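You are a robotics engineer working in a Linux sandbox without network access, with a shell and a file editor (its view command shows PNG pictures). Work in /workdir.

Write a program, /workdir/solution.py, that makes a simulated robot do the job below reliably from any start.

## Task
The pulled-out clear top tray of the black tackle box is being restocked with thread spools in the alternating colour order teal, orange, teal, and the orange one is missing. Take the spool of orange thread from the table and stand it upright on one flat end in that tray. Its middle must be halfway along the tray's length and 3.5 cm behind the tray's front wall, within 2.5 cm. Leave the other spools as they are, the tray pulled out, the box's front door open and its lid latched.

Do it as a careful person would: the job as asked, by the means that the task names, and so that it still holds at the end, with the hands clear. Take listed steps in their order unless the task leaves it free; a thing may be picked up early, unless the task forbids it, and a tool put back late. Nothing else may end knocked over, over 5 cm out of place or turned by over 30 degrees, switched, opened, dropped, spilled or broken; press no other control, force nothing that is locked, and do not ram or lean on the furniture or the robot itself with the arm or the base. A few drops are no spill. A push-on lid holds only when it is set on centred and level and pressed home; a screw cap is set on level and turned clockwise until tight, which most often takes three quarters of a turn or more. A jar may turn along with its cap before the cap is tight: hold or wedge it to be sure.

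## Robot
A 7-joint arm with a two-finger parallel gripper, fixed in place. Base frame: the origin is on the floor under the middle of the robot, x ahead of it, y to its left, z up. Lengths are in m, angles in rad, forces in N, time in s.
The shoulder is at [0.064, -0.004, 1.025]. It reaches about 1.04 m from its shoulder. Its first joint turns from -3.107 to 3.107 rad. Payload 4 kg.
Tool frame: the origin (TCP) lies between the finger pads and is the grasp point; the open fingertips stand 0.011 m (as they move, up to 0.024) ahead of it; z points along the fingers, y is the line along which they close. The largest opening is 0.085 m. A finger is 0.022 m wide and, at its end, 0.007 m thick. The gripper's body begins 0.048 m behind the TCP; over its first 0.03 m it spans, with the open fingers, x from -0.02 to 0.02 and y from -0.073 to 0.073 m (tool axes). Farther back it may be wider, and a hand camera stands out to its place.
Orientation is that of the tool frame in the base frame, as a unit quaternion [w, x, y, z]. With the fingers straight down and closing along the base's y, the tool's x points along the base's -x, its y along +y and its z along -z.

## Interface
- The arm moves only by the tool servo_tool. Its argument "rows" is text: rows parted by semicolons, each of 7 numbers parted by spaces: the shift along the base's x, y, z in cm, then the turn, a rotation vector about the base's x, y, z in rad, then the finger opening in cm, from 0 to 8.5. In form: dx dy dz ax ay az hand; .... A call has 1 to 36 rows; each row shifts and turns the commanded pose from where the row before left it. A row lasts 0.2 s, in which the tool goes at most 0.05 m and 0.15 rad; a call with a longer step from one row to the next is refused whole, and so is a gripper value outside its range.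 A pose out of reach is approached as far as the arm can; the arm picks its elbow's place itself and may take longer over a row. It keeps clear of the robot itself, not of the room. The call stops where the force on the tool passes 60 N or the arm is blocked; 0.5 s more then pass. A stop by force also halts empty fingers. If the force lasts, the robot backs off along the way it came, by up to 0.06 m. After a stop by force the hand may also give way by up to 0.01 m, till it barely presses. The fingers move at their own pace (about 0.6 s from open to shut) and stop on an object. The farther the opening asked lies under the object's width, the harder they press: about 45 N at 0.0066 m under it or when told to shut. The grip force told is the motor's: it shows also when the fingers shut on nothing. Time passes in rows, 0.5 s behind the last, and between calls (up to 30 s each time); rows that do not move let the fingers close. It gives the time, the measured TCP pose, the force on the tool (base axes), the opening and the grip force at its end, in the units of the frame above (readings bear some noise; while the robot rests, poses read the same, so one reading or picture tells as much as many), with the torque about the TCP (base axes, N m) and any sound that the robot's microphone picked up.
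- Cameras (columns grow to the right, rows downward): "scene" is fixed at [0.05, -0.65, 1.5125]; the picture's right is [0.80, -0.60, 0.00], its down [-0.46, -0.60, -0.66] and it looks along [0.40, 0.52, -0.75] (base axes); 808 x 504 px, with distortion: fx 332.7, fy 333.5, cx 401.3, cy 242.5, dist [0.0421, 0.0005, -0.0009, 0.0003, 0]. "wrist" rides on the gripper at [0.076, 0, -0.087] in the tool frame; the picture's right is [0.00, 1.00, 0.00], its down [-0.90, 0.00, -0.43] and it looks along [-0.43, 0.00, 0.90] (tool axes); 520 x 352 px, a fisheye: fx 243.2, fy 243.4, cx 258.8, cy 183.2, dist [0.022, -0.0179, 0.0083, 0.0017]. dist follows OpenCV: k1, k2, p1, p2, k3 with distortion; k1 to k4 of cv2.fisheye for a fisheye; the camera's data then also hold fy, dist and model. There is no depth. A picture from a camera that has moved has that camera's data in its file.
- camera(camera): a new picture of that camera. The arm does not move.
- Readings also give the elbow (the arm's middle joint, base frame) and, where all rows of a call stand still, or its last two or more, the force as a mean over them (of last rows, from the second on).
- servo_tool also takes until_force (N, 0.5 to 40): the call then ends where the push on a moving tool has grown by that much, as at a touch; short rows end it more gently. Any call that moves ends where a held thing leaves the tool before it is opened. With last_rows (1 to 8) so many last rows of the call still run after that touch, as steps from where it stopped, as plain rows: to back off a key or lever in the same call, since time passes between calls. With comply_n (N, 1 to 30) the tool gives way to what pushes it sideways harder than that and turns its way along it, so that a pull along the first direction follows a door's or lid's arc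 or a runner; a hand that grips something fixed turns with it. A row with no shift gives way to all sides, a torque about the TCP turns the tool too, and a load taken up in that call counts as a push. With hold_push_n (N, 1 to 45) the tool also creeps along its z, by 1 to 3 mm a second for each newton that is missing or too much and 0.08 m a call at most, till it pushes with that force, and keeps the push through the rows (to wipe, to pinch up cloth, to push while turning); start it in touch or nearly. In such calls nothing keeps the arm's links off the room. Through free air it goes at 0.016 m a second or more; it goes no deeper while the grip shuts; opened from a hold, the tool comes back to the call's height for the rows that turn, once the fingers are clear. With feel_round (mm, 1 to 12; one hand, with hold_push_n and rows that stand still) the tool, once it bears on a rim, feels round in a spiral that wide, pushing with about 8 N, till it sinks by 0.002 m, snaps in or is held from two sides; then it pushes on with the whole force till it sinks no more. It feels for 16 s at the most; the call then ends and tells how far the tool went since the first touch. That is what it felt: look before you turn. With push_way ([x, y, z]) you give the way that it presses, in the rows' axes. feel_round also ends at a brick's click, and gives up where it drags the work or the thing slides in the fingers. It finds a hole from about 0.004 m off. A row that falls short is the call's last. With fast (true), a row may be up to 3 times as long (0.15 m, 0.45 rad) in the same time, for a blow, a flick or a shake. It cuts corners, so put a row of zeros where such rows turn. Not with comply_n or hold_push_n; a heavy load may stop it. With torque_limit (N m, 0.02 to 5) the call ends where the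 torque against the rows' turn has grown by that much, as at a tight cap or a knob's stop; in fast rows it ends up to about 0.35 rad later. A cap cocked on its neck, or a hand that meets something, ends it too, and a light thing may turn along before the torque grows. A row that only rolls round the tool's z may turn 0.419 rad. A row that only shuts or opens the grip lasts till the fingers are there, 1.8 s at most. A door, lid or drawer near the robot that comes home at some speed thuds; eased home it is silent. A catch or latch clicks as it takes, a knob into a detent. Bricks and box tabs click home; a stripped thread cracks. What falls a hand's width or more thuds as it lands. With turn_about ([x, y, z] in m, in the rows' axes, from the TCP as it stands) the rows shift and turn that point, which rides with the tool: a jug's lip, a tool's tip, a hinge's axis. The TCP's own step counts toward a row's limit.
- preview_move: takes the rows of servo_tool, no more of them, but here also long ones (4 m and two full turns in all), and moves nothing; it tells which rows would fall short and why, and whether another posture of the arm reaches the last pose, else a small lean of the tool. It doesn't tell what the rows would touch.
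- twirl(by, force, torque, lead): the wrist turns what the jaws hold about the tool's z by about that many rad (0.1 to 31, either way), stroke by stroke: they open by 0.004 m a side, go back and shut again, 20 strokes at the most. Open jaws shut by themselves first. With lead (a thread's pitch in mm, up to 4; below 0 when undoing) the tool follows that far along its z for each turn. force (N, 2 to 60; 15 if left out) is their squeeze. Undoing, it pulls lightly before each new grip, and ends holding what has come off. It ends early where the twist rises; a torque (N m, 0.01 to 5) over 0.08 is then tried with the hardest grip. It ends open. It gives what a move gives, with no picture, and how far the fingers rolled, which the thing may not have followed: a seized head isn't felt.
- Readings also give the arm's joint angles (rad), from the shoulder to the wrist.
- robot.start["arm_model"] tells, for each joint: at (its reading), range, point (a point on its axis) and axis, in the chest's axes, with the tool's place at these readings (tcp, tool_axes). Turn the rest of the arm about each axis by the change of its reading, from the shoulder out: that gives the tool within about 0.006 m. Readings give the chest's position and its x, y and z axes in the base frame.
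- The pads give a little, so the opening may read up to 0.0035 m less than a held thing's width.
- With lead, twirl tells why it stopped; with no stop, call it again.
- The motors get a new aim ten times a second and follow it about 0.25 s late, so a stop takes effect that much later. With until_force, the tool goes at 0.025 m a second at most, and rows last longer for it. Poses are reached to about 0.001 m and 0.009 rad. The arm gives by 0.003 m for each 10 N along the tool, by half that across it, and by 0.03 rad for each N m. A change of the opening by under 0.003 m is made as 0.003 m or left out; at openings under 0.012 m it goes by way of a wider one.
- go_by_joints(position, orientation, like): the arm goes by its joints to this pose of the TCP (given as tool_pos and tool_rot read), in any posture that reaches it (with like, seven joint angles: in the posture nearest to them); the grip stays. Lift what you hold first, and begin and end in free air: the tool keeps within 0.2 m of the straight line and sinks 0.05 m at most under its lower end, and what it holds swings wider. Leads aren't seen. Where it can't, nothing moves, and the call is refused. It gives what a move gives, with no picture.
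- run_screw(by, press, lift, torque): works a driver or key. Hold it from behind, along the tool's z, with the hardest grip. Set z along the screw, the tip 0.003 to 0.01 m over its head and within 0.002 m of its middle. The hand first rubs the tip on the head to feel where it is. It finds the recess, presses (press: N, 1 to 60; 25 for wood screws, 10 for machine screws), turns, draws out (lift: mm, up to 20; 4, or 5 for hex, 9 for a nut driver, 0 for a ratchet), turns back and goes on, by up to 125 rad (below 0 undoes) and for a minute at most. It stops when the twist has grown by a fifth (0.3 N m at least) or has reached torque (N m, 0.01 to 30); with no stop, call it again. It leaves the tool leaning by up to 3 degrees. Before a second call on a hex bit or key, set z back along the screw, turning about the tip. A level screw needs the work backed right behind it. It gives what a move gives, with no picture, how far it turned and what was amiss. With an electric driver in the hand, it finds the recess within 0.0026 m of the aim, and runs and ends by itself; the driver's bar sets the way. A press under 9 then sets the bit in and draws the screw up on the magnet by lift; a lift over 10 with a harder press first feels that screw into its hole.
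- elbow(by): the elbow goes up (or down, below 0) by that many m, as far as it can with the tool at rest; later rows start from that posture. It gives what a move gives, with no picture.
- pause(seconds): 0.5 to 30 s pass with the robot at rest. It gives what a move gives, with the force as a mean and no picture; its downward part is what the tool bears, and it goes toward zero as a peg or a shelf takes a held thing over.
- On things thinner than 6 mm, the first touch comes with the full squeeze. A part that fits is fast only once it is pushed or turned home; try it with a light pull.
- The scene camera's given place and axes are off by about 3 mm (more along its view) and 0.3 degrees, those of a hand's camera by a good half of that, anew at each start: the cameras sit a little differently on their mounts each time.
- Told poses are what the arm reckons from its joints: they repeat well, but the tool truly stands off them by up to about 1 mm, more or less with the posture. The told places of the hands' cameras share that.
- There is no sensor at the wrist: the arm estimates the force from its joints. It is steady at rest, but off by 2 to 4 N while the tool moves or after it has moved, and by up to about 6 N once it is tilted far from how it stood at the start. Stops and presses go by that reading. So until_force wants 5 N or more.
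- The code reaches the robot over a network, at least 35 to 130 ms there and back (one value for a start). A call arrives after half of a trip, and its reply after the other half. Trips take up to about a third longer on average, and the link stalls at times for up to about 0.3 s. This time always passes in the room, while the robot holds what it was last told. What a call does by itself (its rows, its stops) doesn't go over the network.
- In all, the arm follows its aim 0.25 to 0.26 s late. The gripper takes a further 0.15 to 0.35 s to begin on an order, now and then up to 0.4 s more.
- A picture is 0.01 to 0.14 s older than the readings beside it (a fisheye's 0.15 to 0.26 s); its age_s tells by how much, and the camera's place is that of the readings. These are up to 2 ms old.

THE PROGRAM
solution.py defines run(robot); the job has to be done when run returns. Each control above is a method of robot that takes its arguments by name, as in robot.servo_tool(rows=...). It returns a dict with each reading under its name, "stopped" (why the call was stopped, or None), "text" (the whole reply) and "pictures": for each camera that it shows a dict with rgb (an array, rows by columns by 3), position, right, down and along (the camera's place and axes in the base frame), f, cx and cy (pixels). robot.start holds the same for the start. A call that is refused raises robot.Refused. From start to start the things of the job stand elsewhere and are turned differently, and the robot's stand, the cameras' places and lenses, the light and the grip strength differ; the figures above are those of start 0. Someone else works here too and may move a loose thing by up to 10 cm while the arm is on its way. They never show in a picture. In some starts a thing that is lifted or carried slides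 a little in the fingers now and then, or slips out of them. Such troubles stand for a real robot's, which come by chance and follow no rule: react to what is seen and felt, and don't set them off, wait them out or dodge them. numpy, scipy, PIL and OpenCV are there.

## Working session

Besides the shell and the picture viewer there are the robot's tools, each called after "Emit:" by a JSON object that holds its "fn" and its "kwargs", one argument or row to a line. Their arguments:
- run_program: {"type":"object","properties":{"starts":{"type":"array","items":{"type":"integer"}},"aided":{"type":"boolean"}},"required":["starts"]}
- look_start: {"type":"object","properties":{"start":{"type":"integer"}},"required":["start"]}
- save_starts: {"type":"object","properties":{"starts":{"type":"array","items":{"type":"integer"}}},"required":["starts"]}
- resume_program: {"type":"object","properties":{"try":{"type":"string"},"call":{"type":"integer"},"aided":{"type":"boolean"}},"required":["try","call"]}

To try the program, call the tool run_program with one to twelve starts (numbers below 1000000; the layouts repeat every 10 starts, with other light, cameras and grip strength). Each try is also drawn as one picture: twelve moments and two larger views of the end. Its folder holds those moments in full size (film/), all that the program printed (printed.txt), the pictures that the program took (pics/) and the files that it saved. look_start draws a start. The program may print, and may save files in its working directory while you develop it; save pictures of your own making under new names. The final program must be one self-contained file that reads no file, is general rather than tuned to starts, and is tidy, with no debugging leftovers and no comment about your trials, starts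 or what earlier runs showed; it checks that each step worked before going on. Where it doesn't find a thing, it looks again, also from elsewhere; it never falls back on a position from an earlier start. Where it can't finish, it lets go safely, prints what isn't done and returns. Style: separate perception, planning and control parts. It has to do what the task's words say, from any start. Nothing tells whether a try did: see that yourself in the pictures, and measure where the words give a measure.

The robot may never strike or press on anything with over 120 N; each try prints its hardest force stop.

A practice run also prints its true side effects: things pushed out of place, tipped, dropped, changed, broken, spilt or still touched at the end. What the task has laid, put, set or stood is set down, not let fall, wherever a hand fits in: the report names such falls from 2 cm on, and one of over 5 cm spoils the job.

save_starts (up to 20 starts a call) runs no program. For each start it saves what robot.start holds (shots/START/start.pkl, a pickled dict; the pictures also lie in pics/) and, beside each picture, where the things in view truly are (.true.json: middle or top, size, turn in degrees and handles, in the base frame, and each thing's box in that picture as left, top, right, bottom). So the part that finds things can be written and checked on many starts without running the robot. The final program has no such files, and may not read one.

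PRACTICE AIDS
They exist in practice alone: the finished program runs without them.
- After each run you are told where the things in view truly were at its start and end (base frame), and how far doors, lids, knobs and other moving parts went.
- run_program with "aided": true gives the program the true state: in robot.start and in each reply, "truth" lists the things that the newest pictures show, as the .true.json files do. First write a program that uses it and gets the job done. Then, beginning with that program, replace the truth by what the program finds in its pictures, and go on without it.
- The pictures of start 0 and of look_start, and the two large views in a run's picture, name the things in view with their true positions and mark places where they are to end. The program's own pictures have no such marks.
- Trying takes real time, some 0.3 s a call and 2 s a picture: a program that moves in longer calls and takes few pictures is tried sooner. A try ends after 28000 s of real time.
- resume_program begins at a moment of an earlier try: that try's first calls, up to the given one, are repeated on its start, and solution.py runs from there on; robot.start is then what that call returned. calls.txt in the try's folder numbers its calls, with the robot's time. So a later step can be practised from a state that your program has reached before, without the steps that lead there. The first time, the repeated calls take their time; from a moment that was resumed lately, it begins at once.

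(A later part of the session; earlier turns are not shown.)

```bash
cd /workdir; ls runs/003_start0 runs/003_start0/pics | grep -v json; cat runs/003_start0/printed.txt | cut -c1-220 | head -12; cat runs/003_start1/printed.txt | cut -c1-220| head -12
cat > mont.py <<'EOF'
import sys,glob,cv2,numpy as np
def mont(files,out,cols=3,k=1.0):
    ims=[]
    for f in files:
        i=cv2.imread(f) if isinstance(f,str) else f
        if k!=1: i=cv2.resize(i,None,fx=k,fy=k,interpolation=cv2.INTER_CUBIC if k>1 else cv2.INTER_AREA)
        if isinstance(f,str): cv2.putText(i,f.split('/')[-3][-10:]+' '+f.split('/')[-1][:3],(4,14),0,0.5,(0,255,0),1)
        ims.append(i)
    h=max(i.shape[0] for i in ims); w=max(i.shape[1] for i in ims)
    ims=[np.pad(i,((0,h-i.shape[0]),(0,w-i.shape[1]),(0,0))) for i in ims]
    while len(ims)%cols: ims.append(np.zeros_like(ims[0]))
    cv2.imwrite(out,np.vstack([np.hstack(ims[i:i+cols]) for i in range(0,len(ims),cols)]))
if __name__=='__main__':
    mont(sorted(glob.glob(sys.argv[1])),sys.argv[2],int(sys.argv[3]) if len(sys.argv)>3 else 3,float(sys.argv[4]) if len(sys.argv)>4 else 1)
EOF
python3 mont.py 'runs/003_start1/pics/*wrist.png' pics/a.png 4; python3 mont.py 'runs/003_start0/pics/*wrist.png' pics/b.png 4
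```

```text
runs/003_start0:
calls.txt
film
film.png
log.pkl
pics
printed.txt
solution.py

runs/003_start0/pics:
000_scene.png
000_wrist.png
002_wrist.png
003_scene.png
005_wrist.png
008_wrist.png
010_wrist.png
012_wrist.png
013_scene.png
016_wrist.png
019_wrist.png
021_wrist.png
022_scene.png
024_wrist.png
026_wrist.png
028_wrist.png
031_wrist.png
033_wrist.png
035_wrist.png
036_scene.png
038_wrist.png
040_wrist.png
043_wrist.png
move [0.4  0.   1.05] -> [0.3998, -0.0003, 1.0505] [0.0038 0.0023 0.0023] None [-1.3, -0.9, -0.9] 0.0853 0.1 3.6 [0.916, -0.089, 0.866, 1.918, 0.08, 1.11, 3.067]
move [0.4  0.   0.98] -> [0.4008, 0.0005, 0.9804] [-0.0026  0.0007 -0.0067] None [-1.4, -0.1, 0.9] 0.0853 0.2 5.2 [0.918, -0.192, 0.785, 2.318, 0.367, 0.553, 2.749]
move [0.6234 0.0118 1.025 ] -> [0.623, 0.0111, 1.0249] [ 0.0033 -0.0059  0.0046] None [-0.1, -0.6, 0.2] 0.0853 0.1 9.0 [2.541, -0.702, 2.03, 1.309, 0.675, 1.321, 2.806]
move [0.6929 0.0204 1.005 ] -> [0.6928, 0.0206, 1.0045] [ 0.0006  0.0023 -0.0052] None [-1.4, 0.0, -0.6] 0.0853 0.0 11.2 [2.534, -0.719, 2.068, 1.424, 0.819, 0.967, 2.7]
move [0.7326 0.0253 0.955 ] -> [0.7326, 0.0255, 0.9545] [0.0008 0.0023 0.003 ] None [-0.3, 0.5, 0.5] 0.0853 0.0 12.3 [2.618, -0.846, 2.126, 1.353, 0.909, 0.927, 2.681]
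move [0.5738 0.0058 0.985 ] -> [0.573, 0.0051, 0.9847] [-0.0013 -0.0022  0.0046] None [-1.1, -0.3, 0.1] 0.0853 0.0 14.4 [2.229, -0.503, 1.944, 1.871, 0.744, 0.73, 2.653]
move [ 0.4206 -0.0097  0.868 ] -> [0.4204, -0.0094, 0.8691] [-0.0002  0.0003 -0.0013] None [-0.6, -0.1, -0.4] 0.0853 0.0 16.5 [2.466, -0.267, 2.581, 2.484, 1.225, 0.026, 2.201]
move [ 0.4702 -0.0037  0.828 ] -> [0.4708, -0.0036, 0.8272] [ 0.      0.0042 -0.0032] None [-0.5, 0.6, 0.2] 0.0853 0.0 18.4 [2.936, -0.442, 3.075, 2.372, 0.757, -0.124, 2.642]
move [0.5  0.   0.78] -> [0.5004, -0.0003, 0.7807] [ 0.0089 -0.0016  0.0048] None [-0.8, -0.1, -0.1] 0.0601 0.0 21.5 [2.95, -0.618, 3.075, 2.314, 0.374, -0.229, 3.03]
move [ 5.004e-01 -3.000e-04  7.807e-01] -> [0.5012, -0.0004, 0.7821] [ 0.0038  0.0064 -0.0023] None [-0.8, 0.5, -1.0] 0.0 36.9 23.4 [2.957, -0.613, 3.074, 2.302, 0.367, -0.202, 3.025]
move [ 5.004e-01 -3.000e-04  8.107e-01] -> [0.499, 0.0005, 0.809] [-0.0093 -0.0109 -0.0034] None [-0.6, -1.1, -0.9] 0.0 36.2 24.6 [2.96, -0.529, 3.061, 2.314, 0.363, -0.148, 3.014]
move [ 5.004e-01 -3.000e-04  9.507e-01] -> [0.5002, -0.0005, 0.9515] [-0.0126 -0.0029  0.0001] None [-0.1, -0.6, 0.2] 0.0 36.3 26.2 [2.339, -0.227, 2.325, 2.136, 0.271, 0.422, 3.077]
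move [0.4  0.   1.05] -> [0.4005, -0.0004, 1.0502] [ 0.0042  0.0023 -0.0016] None [0.1, 0.5, 1.2] 0.0852 0.1 5.7 [1.353, 0.557, 2.042, 1.923, -0.62, 1.386, -2.33]
move [0.4  0.   0.98] -> [0.4004, 0.0012, 0.9798] [-0.0009 -0.0032  0.0039] None [0.5, -0.1, 1.9] 0.0852 0.1 7.7 [1.529, 0.559, 2.162, 2.33, -0.916, 0.955, -2.026]
move [ 0.6734 -0.0882  1.025 ] -> [0.6733, -0.0891, 1.0241] [-0.007   0.0077 -0.0022] None [-0.5, 0.4, 0.3] 0.0852 0.0 10.0 [0.316, 0.855, 1.234, 1.037, -0.913, 1.564, -2.384]
move [ 0.7429 -0.0796  1.005 ] -> [0.7423, -0.0786, 1.0051] [ 0.004  -0.0038 -0.0004] None [0.8, 0.0, 0.6] 0.0852 0.0 11.2 [0.347, 0.86, 1.19, 1.189, -1.114, 1.26, -2.272]
move [ 0.7826 -0.0747  0.955 ] -> [0.7827, -0.0758, 0.9556] [ 0.0041 -0.0058 -0.0004] None [0.0, 0.1, 2.8] 0.0852 0.0 12.3 [0.298, 0.979, 1.154, 1.098, -1.19, 1.218, -2.3]
move [ 0.6238 -0.0942  0.985 ] -> [0.623, -0.0938, 0.9843] [-0.0048 -0.0024  0.0018] None [-0.1, 0.1, 1.5] 0.0852 0.1 14.0 [0.513, 0.672, 1.274, 1.672, -1.077, 1.094, -1.979]
move [ 0.4706 -0.1097  0.868 ] -> [0.4707, -0.1096, 0.8681] [-0.0008  0.0042  0.0007] None [-0.5, 1.5, 1.7] 0.0852 0.1 15.6 [0.422, 0.593, 1.192, 2.272, -1.396, 0.843, -1.285]
move [ 0.5202 -0.1037  0.828 ] -> [0.5206, -0.1033, 0.8277] [0.0009 0.0082 0.0012] None [0.1, 0.7, 1.2] 0.0852 0.1 16.6 [0.375, 0.754, 1.066, 2.169, -1.541, 0.852, -1.299]
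move [ 0.55 -0.1   0.78] -> [0.5501, -0.1, 0.7806] [ 0.0016 -0.0039  0.0011] None [-0.4, 0.7, 2.5] 0.06 0.0 19.5 [0.335, 0.897, 0.983, 2.117, -1.717, 0.869, -1.229]
move [ 0.5501 -0.1     0.7806] -> [0.5498, -0.1001, 0.7808] [-0.0046  0.002  -0.0002] None [-0.1, 0.3, 2.1] 0.0316 38.8 21.0 [0.342, 0.897, 0.986, 2.115, -1.712, 0.862, -1.236]
move [ 0.5501 -0.1     0.8106] -> [0.5502, -0.1005, 0.8106] [ 0.0039 -0.0019 -0.0004] None [1.2, 1.0, 0.2] 0.0316 38.7 22.1 [0.358, 0.822, 1.018, 2.101, -1.6, 0.853, -1.319]
move [ 0.5501 -0.1     0.9506] -> [0.55, -0.0997, 0.9504] [-0.0044 -0.0024 -0.0001] None [1.8, 0.4, 1.6] 0.0313 38.6 23.5 [0.565, 0.571, 1.293, 1.951, -1.105, 0.955, -1.773]
```

View /workdir/pics/a.png

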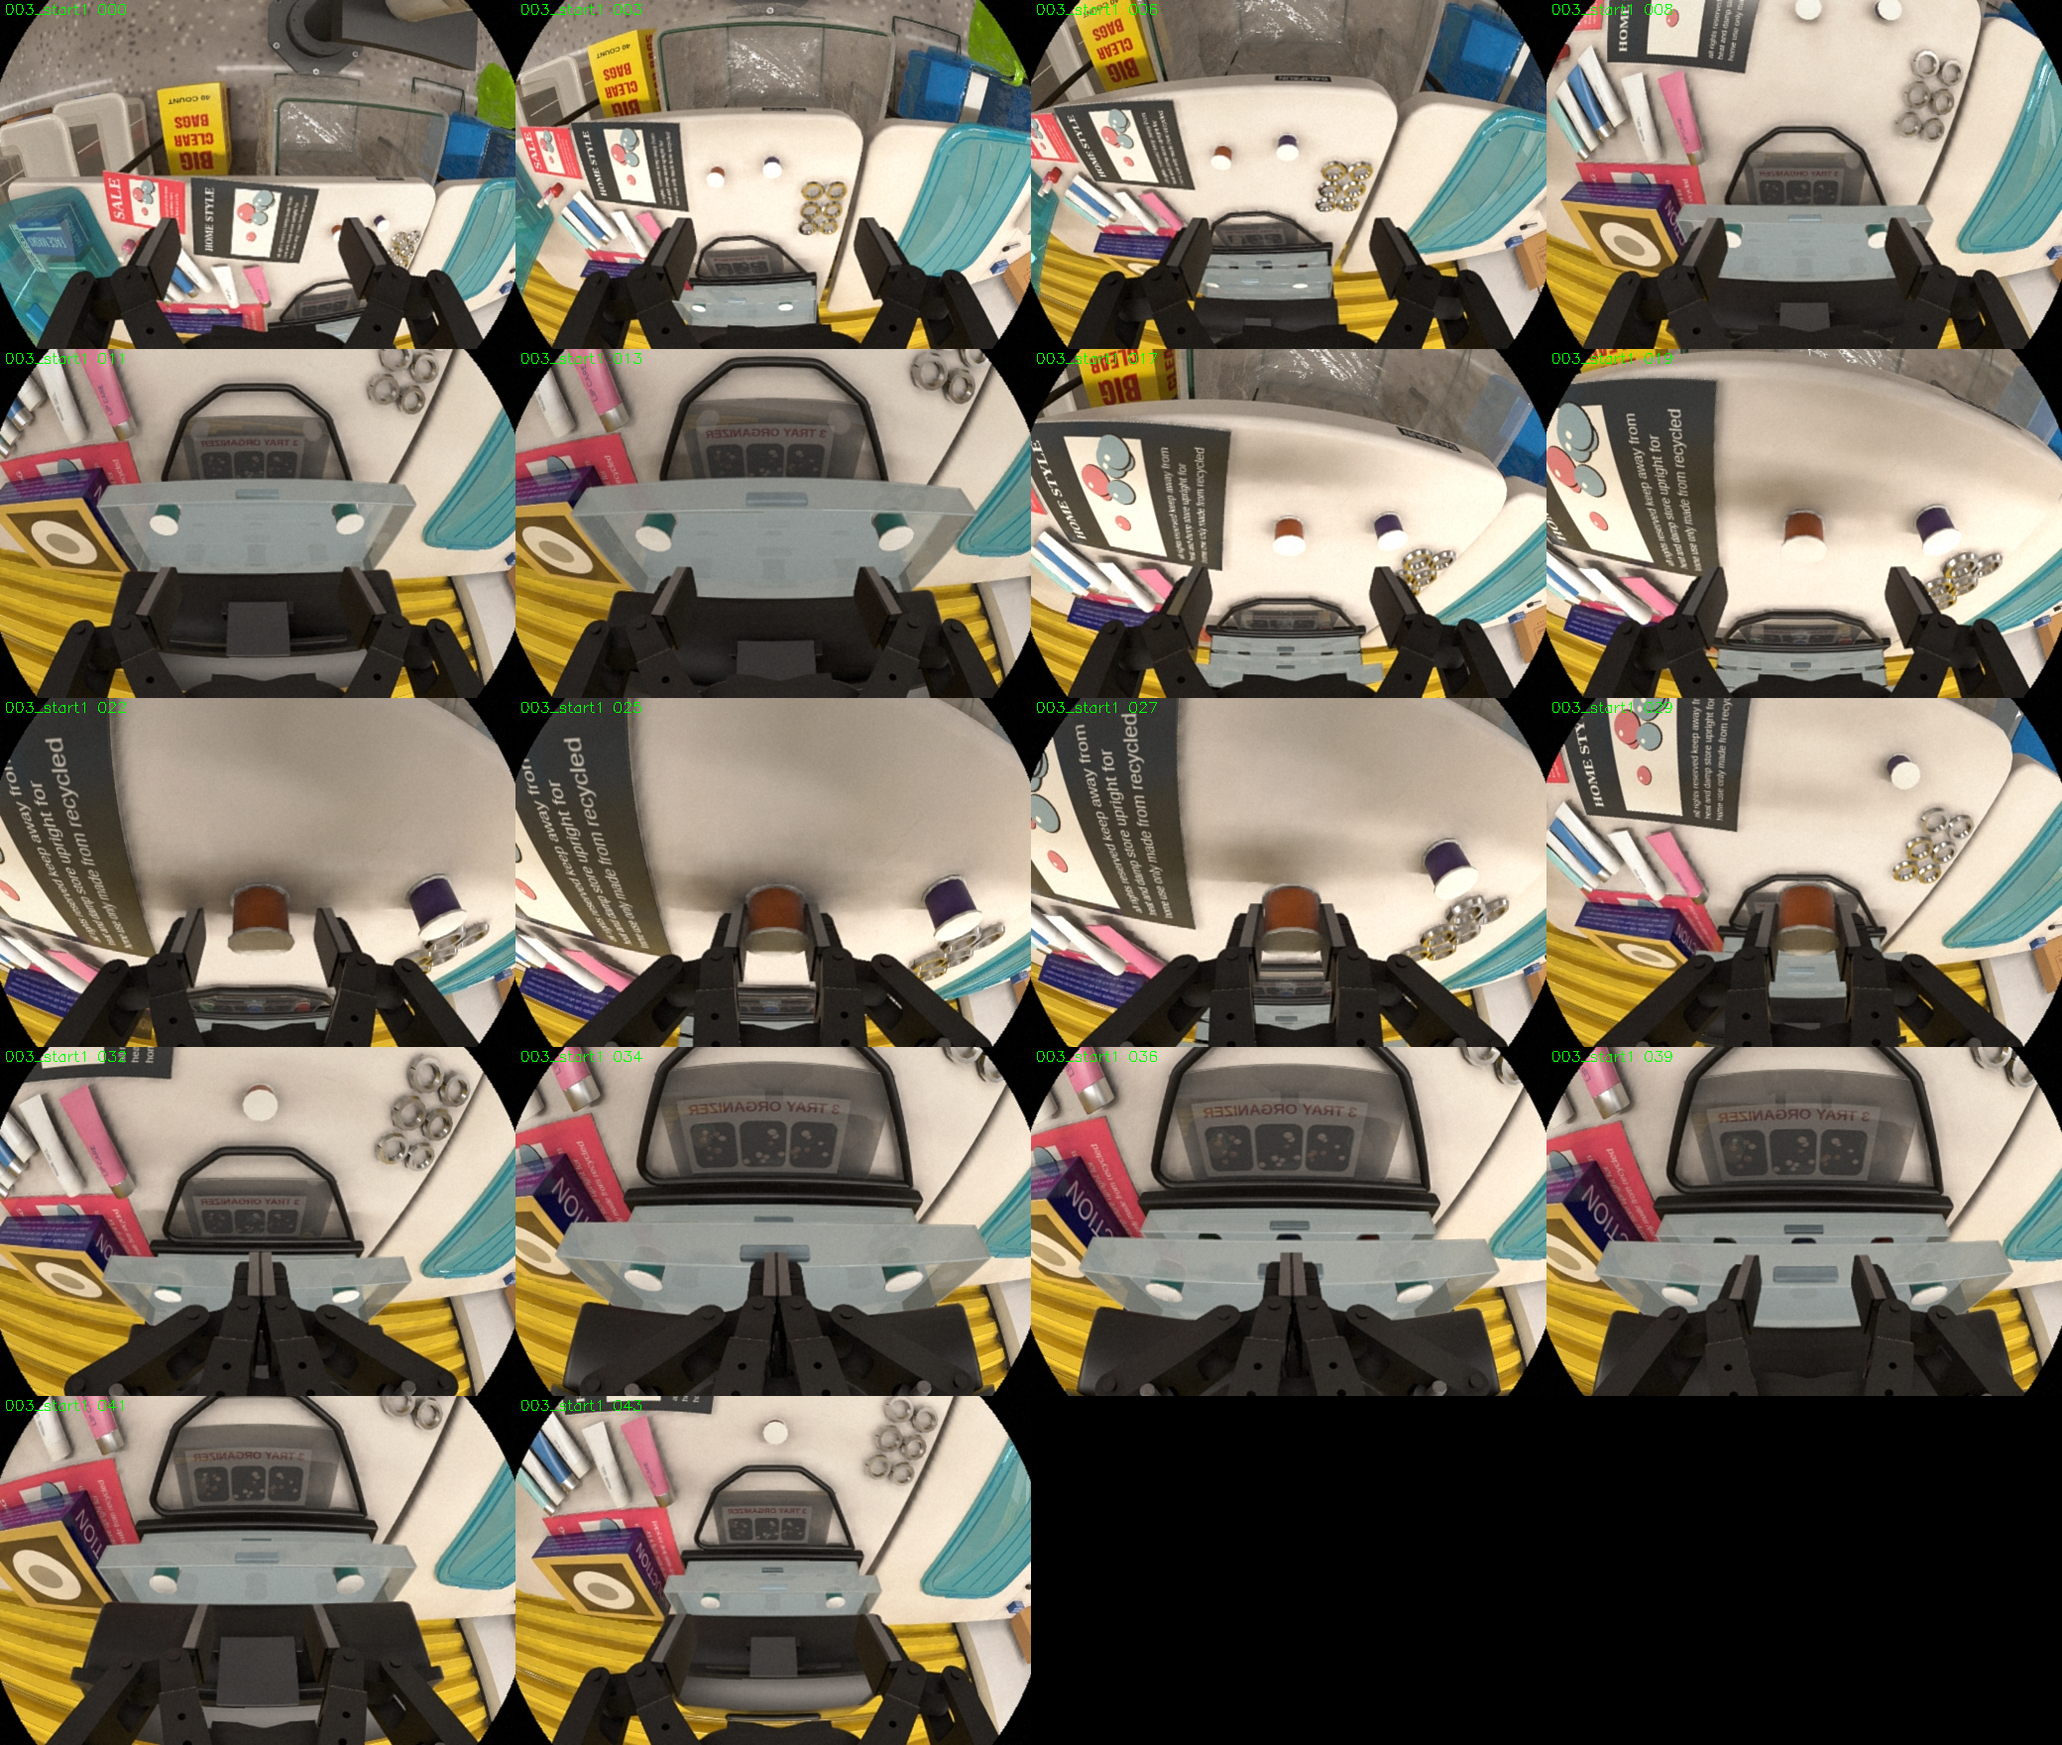

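View /workdir/pics/b.png

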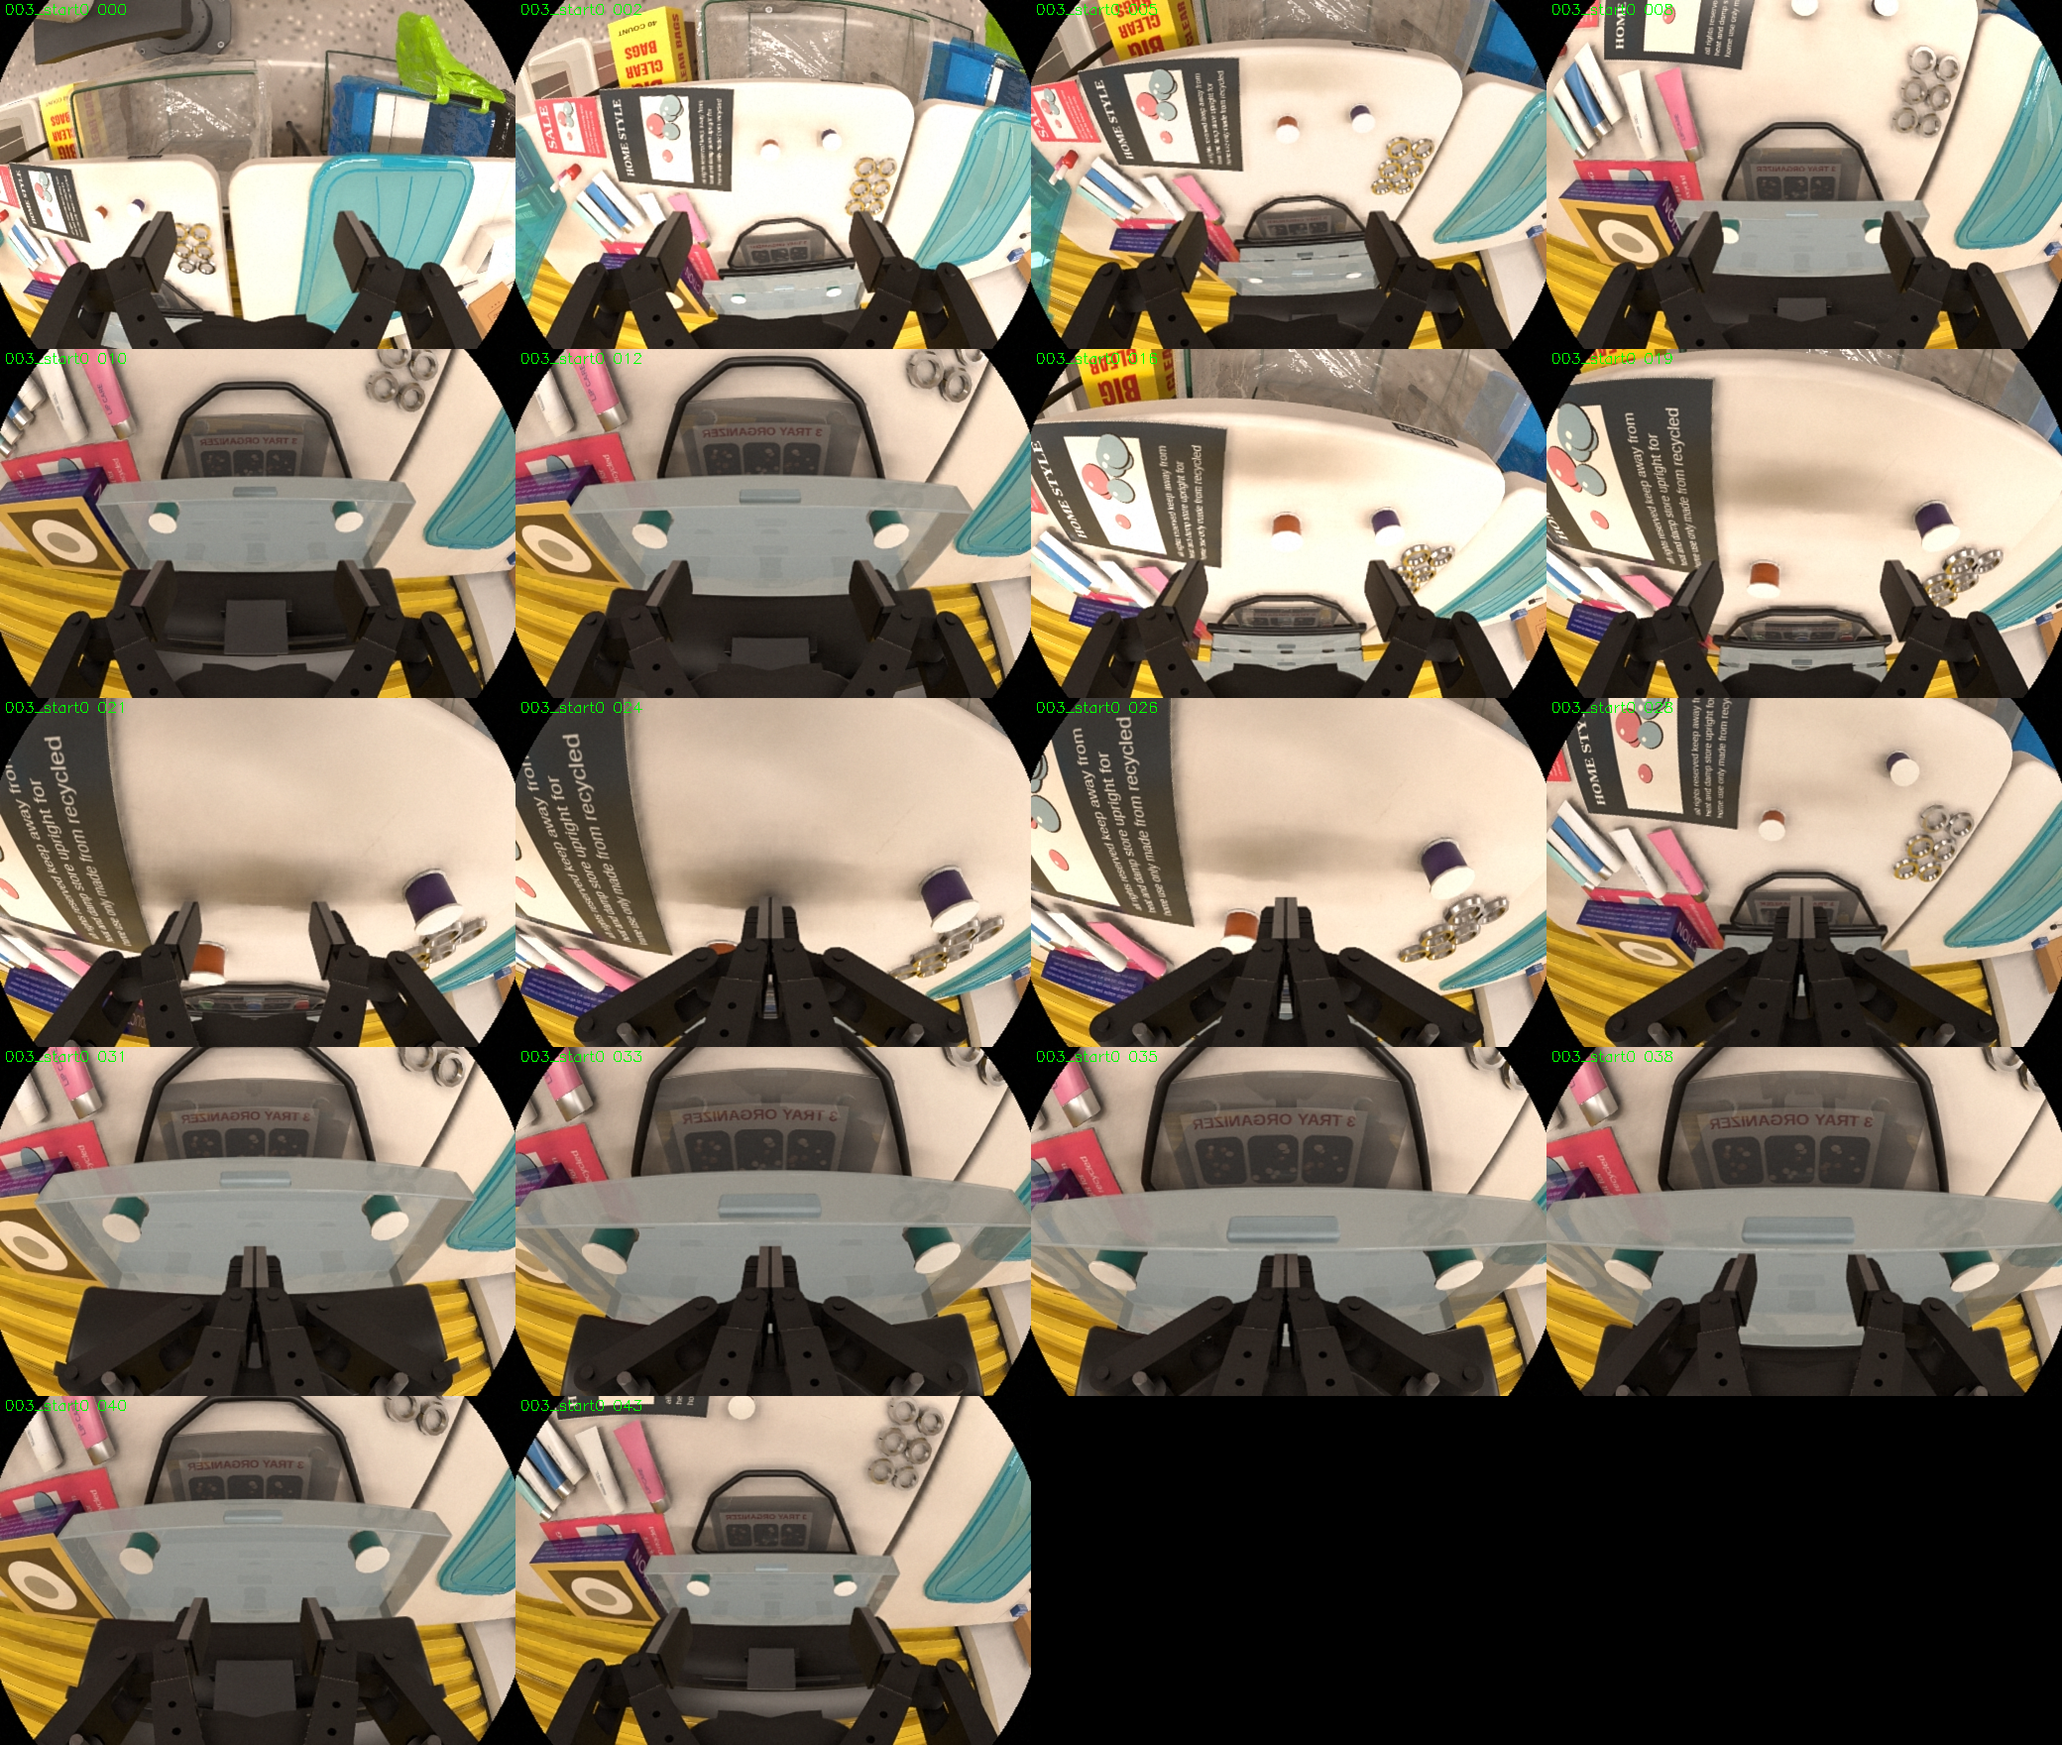

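```bash
cd /workdir; cat > lib.py <<'EOF'
import pickle,numpy as np,cv2
from scipy.spatial.transform import Rotation as Rot
def proj(p,P):
    P=np.asarray(P,float).reshape(-1,3)
    A=np.array([p['right'],p['down'],p['along']]); q=(P-p['position'])@A.T
    K=np.array([[p['f'],0,p['cx']],[0,p['fy'],p['cy']],[0,0,1]])
    if p['model']=='fisheye':
        r=np.hypot(q[:,0],q[:,1])+1e-12; th=np.arctan2(r,q[:,2]); k=p['dist']
        d=th*(1+k[0]*th**2+k[1]*th**4+k[2]*th**6+k[3]*th**8)
        return np.c_[p['f']*d*q[:,0]/r+p['cx'],p['fy']*d*q[:,1]/r+p['cy']]
    return cv2.projectPoints(q,np.zeros(3),np.zeros(3),K,np.array(p['dist']))[0].reshape(-1,2)
def zoom(p,box,k,lines=(),gain=1):
    x0,y0,x1,y1=box
    im=cv2.resize(np.ascontiguousarray(p['rgb'][y0:y1,x0:x1,::-1]),None,fx=k,fy=k,interpolation=cv2.INTER_CUBIC)
    im=np.clip(im*float(gain),0,255).astype(np.uint8)
    for L in lines:
        for u in proj(p,L):
            cv2.circle(im,(int(round((u[0]-x0+.5)*k-.5)),int(round((u[1]-y0+.5)*k-.5))),1,(0,0,255),-1)
    return im
def seg(a,b,n=25): return np.linspace(a,b,n)
def circ(c,r,n=30):
    t=np.linspace(0,2*np.pi,n); return np.array(c)+r*np.c_[np.cos(t),np.sin(t),0*t]
EOF
cat > t.py <<'EOF'
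from lib import *
from mont import mont
log=pickle.load(open('runs/003_start1/log.pkl','rb'))
W=[l for l in log if 'wrist' in l['pictures']]
h=np.radians(7); f=np.array([np.cos(h),np.sin(h),0]); s=np.array([-f[1],f[0],0]); z=np.array([0,0,1.])
c=np.array([0.862,-0.065,0.865])
def P(a,b,d): return c+a*f+b*s+d*z
lines=[]
for d in (-0.003,0.030):
    lines+=[seg(P(-.075,-.165,d),P(-.075,.165,d),50),seg(P(-.075,-.165,d),P(.04,-.165,d)),seg(P(-.075,.165,d),P(.04,.165,d))]
ims=[zoom(W[4]['pictures']['wrist'],(30,100,490,280),3.5,lines),zoom(W[3]['pictures']['wrist'],(30,100,490,280),3.5,lines)]
sp=np.array([.55,-.1,.755])
L=[circ(sp+[0,0,.026],.016),circ(sp,.016)]
ims.append(np.hstack([zoom(W[i]['pictures']['wrist'],(215,150,305,270),4.4,L if i!=9 else ()) for i in (5,6,7,9)]))
mont(ims,'pics/a.png',1)
EOF
python3 t.py
```

```text
(no output)
```

View /workdir/pics/a.png

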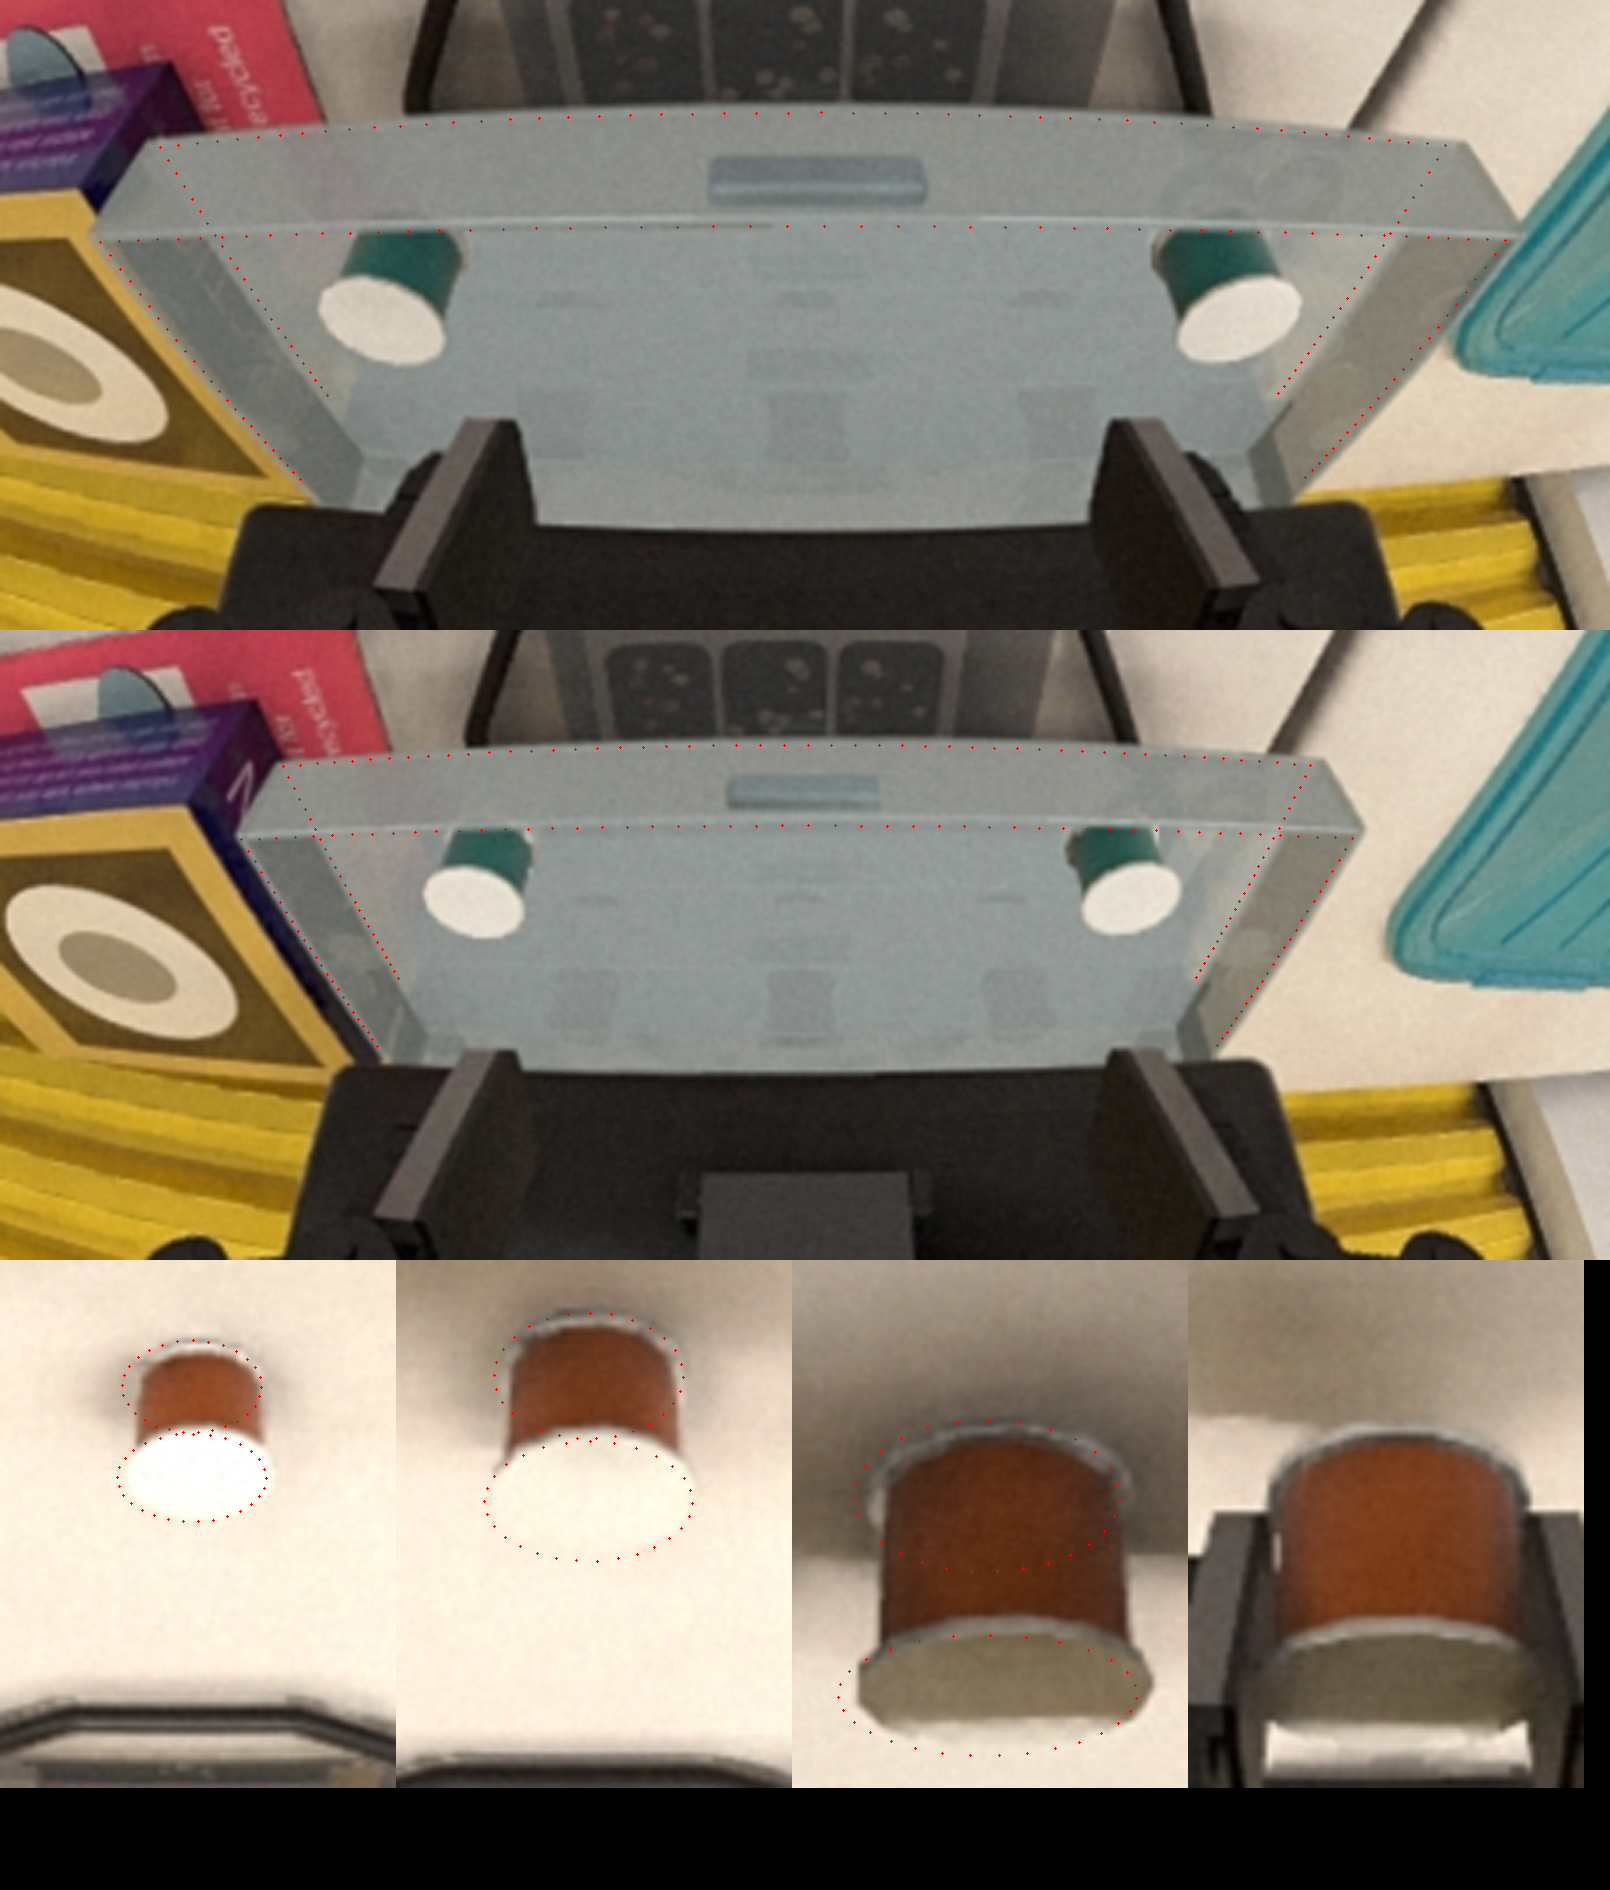

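```bash
cd /workdir; cat > solution.py <<'EOF'
import pickle
import numpy as np
from scipy.spatial.transform import Rotation as Rot
UP=np.array([0,0,1.])
def rot_of(q): return Rot.from_quat([q[1],q[2],q[3],q[0]])
def hand(heading, lean):
    return Rot.from_euler('z',heading)*Rot.from_euler('y',np.pi-lean)
def run(robot):
    st={'r':robot.start,'p':np.array(robot.start['tool_pos']),'R':rot_of(robot.start['tool_rot'])}
    log=[]; out=open('moves.txt','w')
    def note(r,reset):
        st['r']=r
        if reset or r['stopped']: st['p']=np.array(r['tool_pos']); st['R']=rot_of(r['tool_rot'])
        print(np.round(st['p'],4),'->',r['tool_pos'],r['stopped'],r['ft_force'],r['opening'],r['gripper_force'],r['time'],r['joint angles'],file=out)
    def move(p,R,op,step=0.04,**kw):
        d=np.array(p)-st['p']; w=(R*st['R'].inv()).as_rotvec()
        n=int(max(1,np.ceil(np.linalg.norm(d)/step),np.ceil(np.linalg.norm(w)/0.12)))
        row=' '.join('%.4f'%v for v in [*(d/n*100),*(w/n),op*100])
        r=robot.servo_tool(rows=';'.join([row]*n),**kw); st['p']=np.array(p); st['R']=R; note(r,False)
        return r
    def pic(tag,c='wrist'):
        r=robot.camera(camera=c); log.append({**st['r'],**r,'tag':tag}); T=r['truth']
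        return T['things'] if isinstance(T,dict) else T
    def spool(T,near):
        S=[t for t in T if 'spool' in t['name'] and np.hypot(t['centre'][0]-other[0],t['centre'][1]-other[1])>0.004 and t['centre'][2]<0.8]
        return min(S,key=lambda t:np.linalg.norm(np.array(t['centre'])-near)) if S else None
    T=robot.start['truth']
    T=T['things'] if isinstance(T,dict) else T
    tray=[t for t in T if 'compartment' in t['name']][0]
    sp=np.array([t for t in T if 'spool' in t['name']][0]['centre']); other=sp+[-0.02,0.1,0]
    h=np.radians(tray['yaw']+90); f=np.array([np.cos(h),np.sin(h),0])
    goal=np.array(tray['top'])-0.04*f
    L=np.radians(25)
    side=np.sign(robot.start['joint angles'][6])
    like=np.array([-1.3*side,0.55,-2.0*side,2.1,0.8*side,1.1,2.2*side])
    move([*st['p'][:2],1.12],st['R'],0.085)
    R=hand(0,np.radians(20)); q=R.as_quat()
    try:
        note(robot.go_by_joints(position=[0.40,0,1.12],orientation=[q[3],*q[:3]],like=list(like)),True)
    except robot.Refused as e:
        print('refused',e)
        move([0.40,0,1.12],R,0.085)
    pic('survey'); pic('survey','scene')
    move([0.38,0,0.98],hand(0,L),0.085); pic('survey2')
    move(goal-0.17*f+0.19*UP,hand(h,np.radians(30)),0.085); pic('tray1')
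    move(goal-0.07*f+0.12*UP,hand(h,L),0.085); pic('tray2')
    try:
      for attempt in range(3):
        move(goal-0.2*f+0.12*UP,hand(h,L),0.085)
        move(sp-0.10*f+0.13*UP,hand(h,L),0.085); s=spool(pic('spool1'),sp)
        if s is None or s['tilt']>10: print('lost',s); pic('lost','scene'); return
        sp=np.array(s['centre'])
        for k in range(3):
            move(sp-0.03*f+0.06*UP,hand(h,L),0.07); s=spool(pic('spool2'),sp)
            moved=np.linalg.norm(s['centre']-sp)>0.004; sp=np.array(s['centre'])
            if moved: print('moved'); continue
            move(sp-0.0075*f+0.016*UP,hand(h,L),0.06,step=0.015); s=spool(pic('grasp'),sp)
            moved=np.linalg.norm(s['centre']-sp)>0.004; sp=np.array(s['centre'])
            if not moved: break
            print('moved late'); move(st['p']+0.05*UP,st['R'],0.06)
        move(st['p'],st['R'],0.0)
        off=st['p']-(sp-0.013*UP)
        r=move(st['p']+0.04*UP,st['R'],0.0,step=0.02)
        if r['opening']>0.02:
            pic('lifted')
            r=move(goal-0.08*f+0.05*UP+off,st['R'],0.0,step=0.03)
        if r['opening']>0.02: r=move(goal+0.05*UP+off,st['R'],0.0,step=0.03)
        if r['opening']>0.02:
            pic('hover')
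            r=move(goal+0.012*UP+off,st['R'],0.0,step=0.015)
        if r['opening']>0.02: r=move(goal-0.008*UP+off,st['R'],0.0,step=0.002,until_force=5)
        if r['opening']<0.02:
            print('slip at',r['tool_pos'],r['time']); move([*st['p'][:2],0.97],st['R'],0.0); continue
        print('touch',np.round(r['tool_pos']-(goal+off),4),r['ft_force'])
        move(st['p'],st['R'],0.055); pic('released')
        move(st['p']-0.03*f+0.07*UP,st['R'],0.055,step=0.02)
        move(goal-0.07*f+0.12*UP,hand(h,L),0.085); pic('final')
        break
    finally:
        pickle.dump(log,open('log.pkl','wb')); out.close()
EOF
```

```text
(no output)
```

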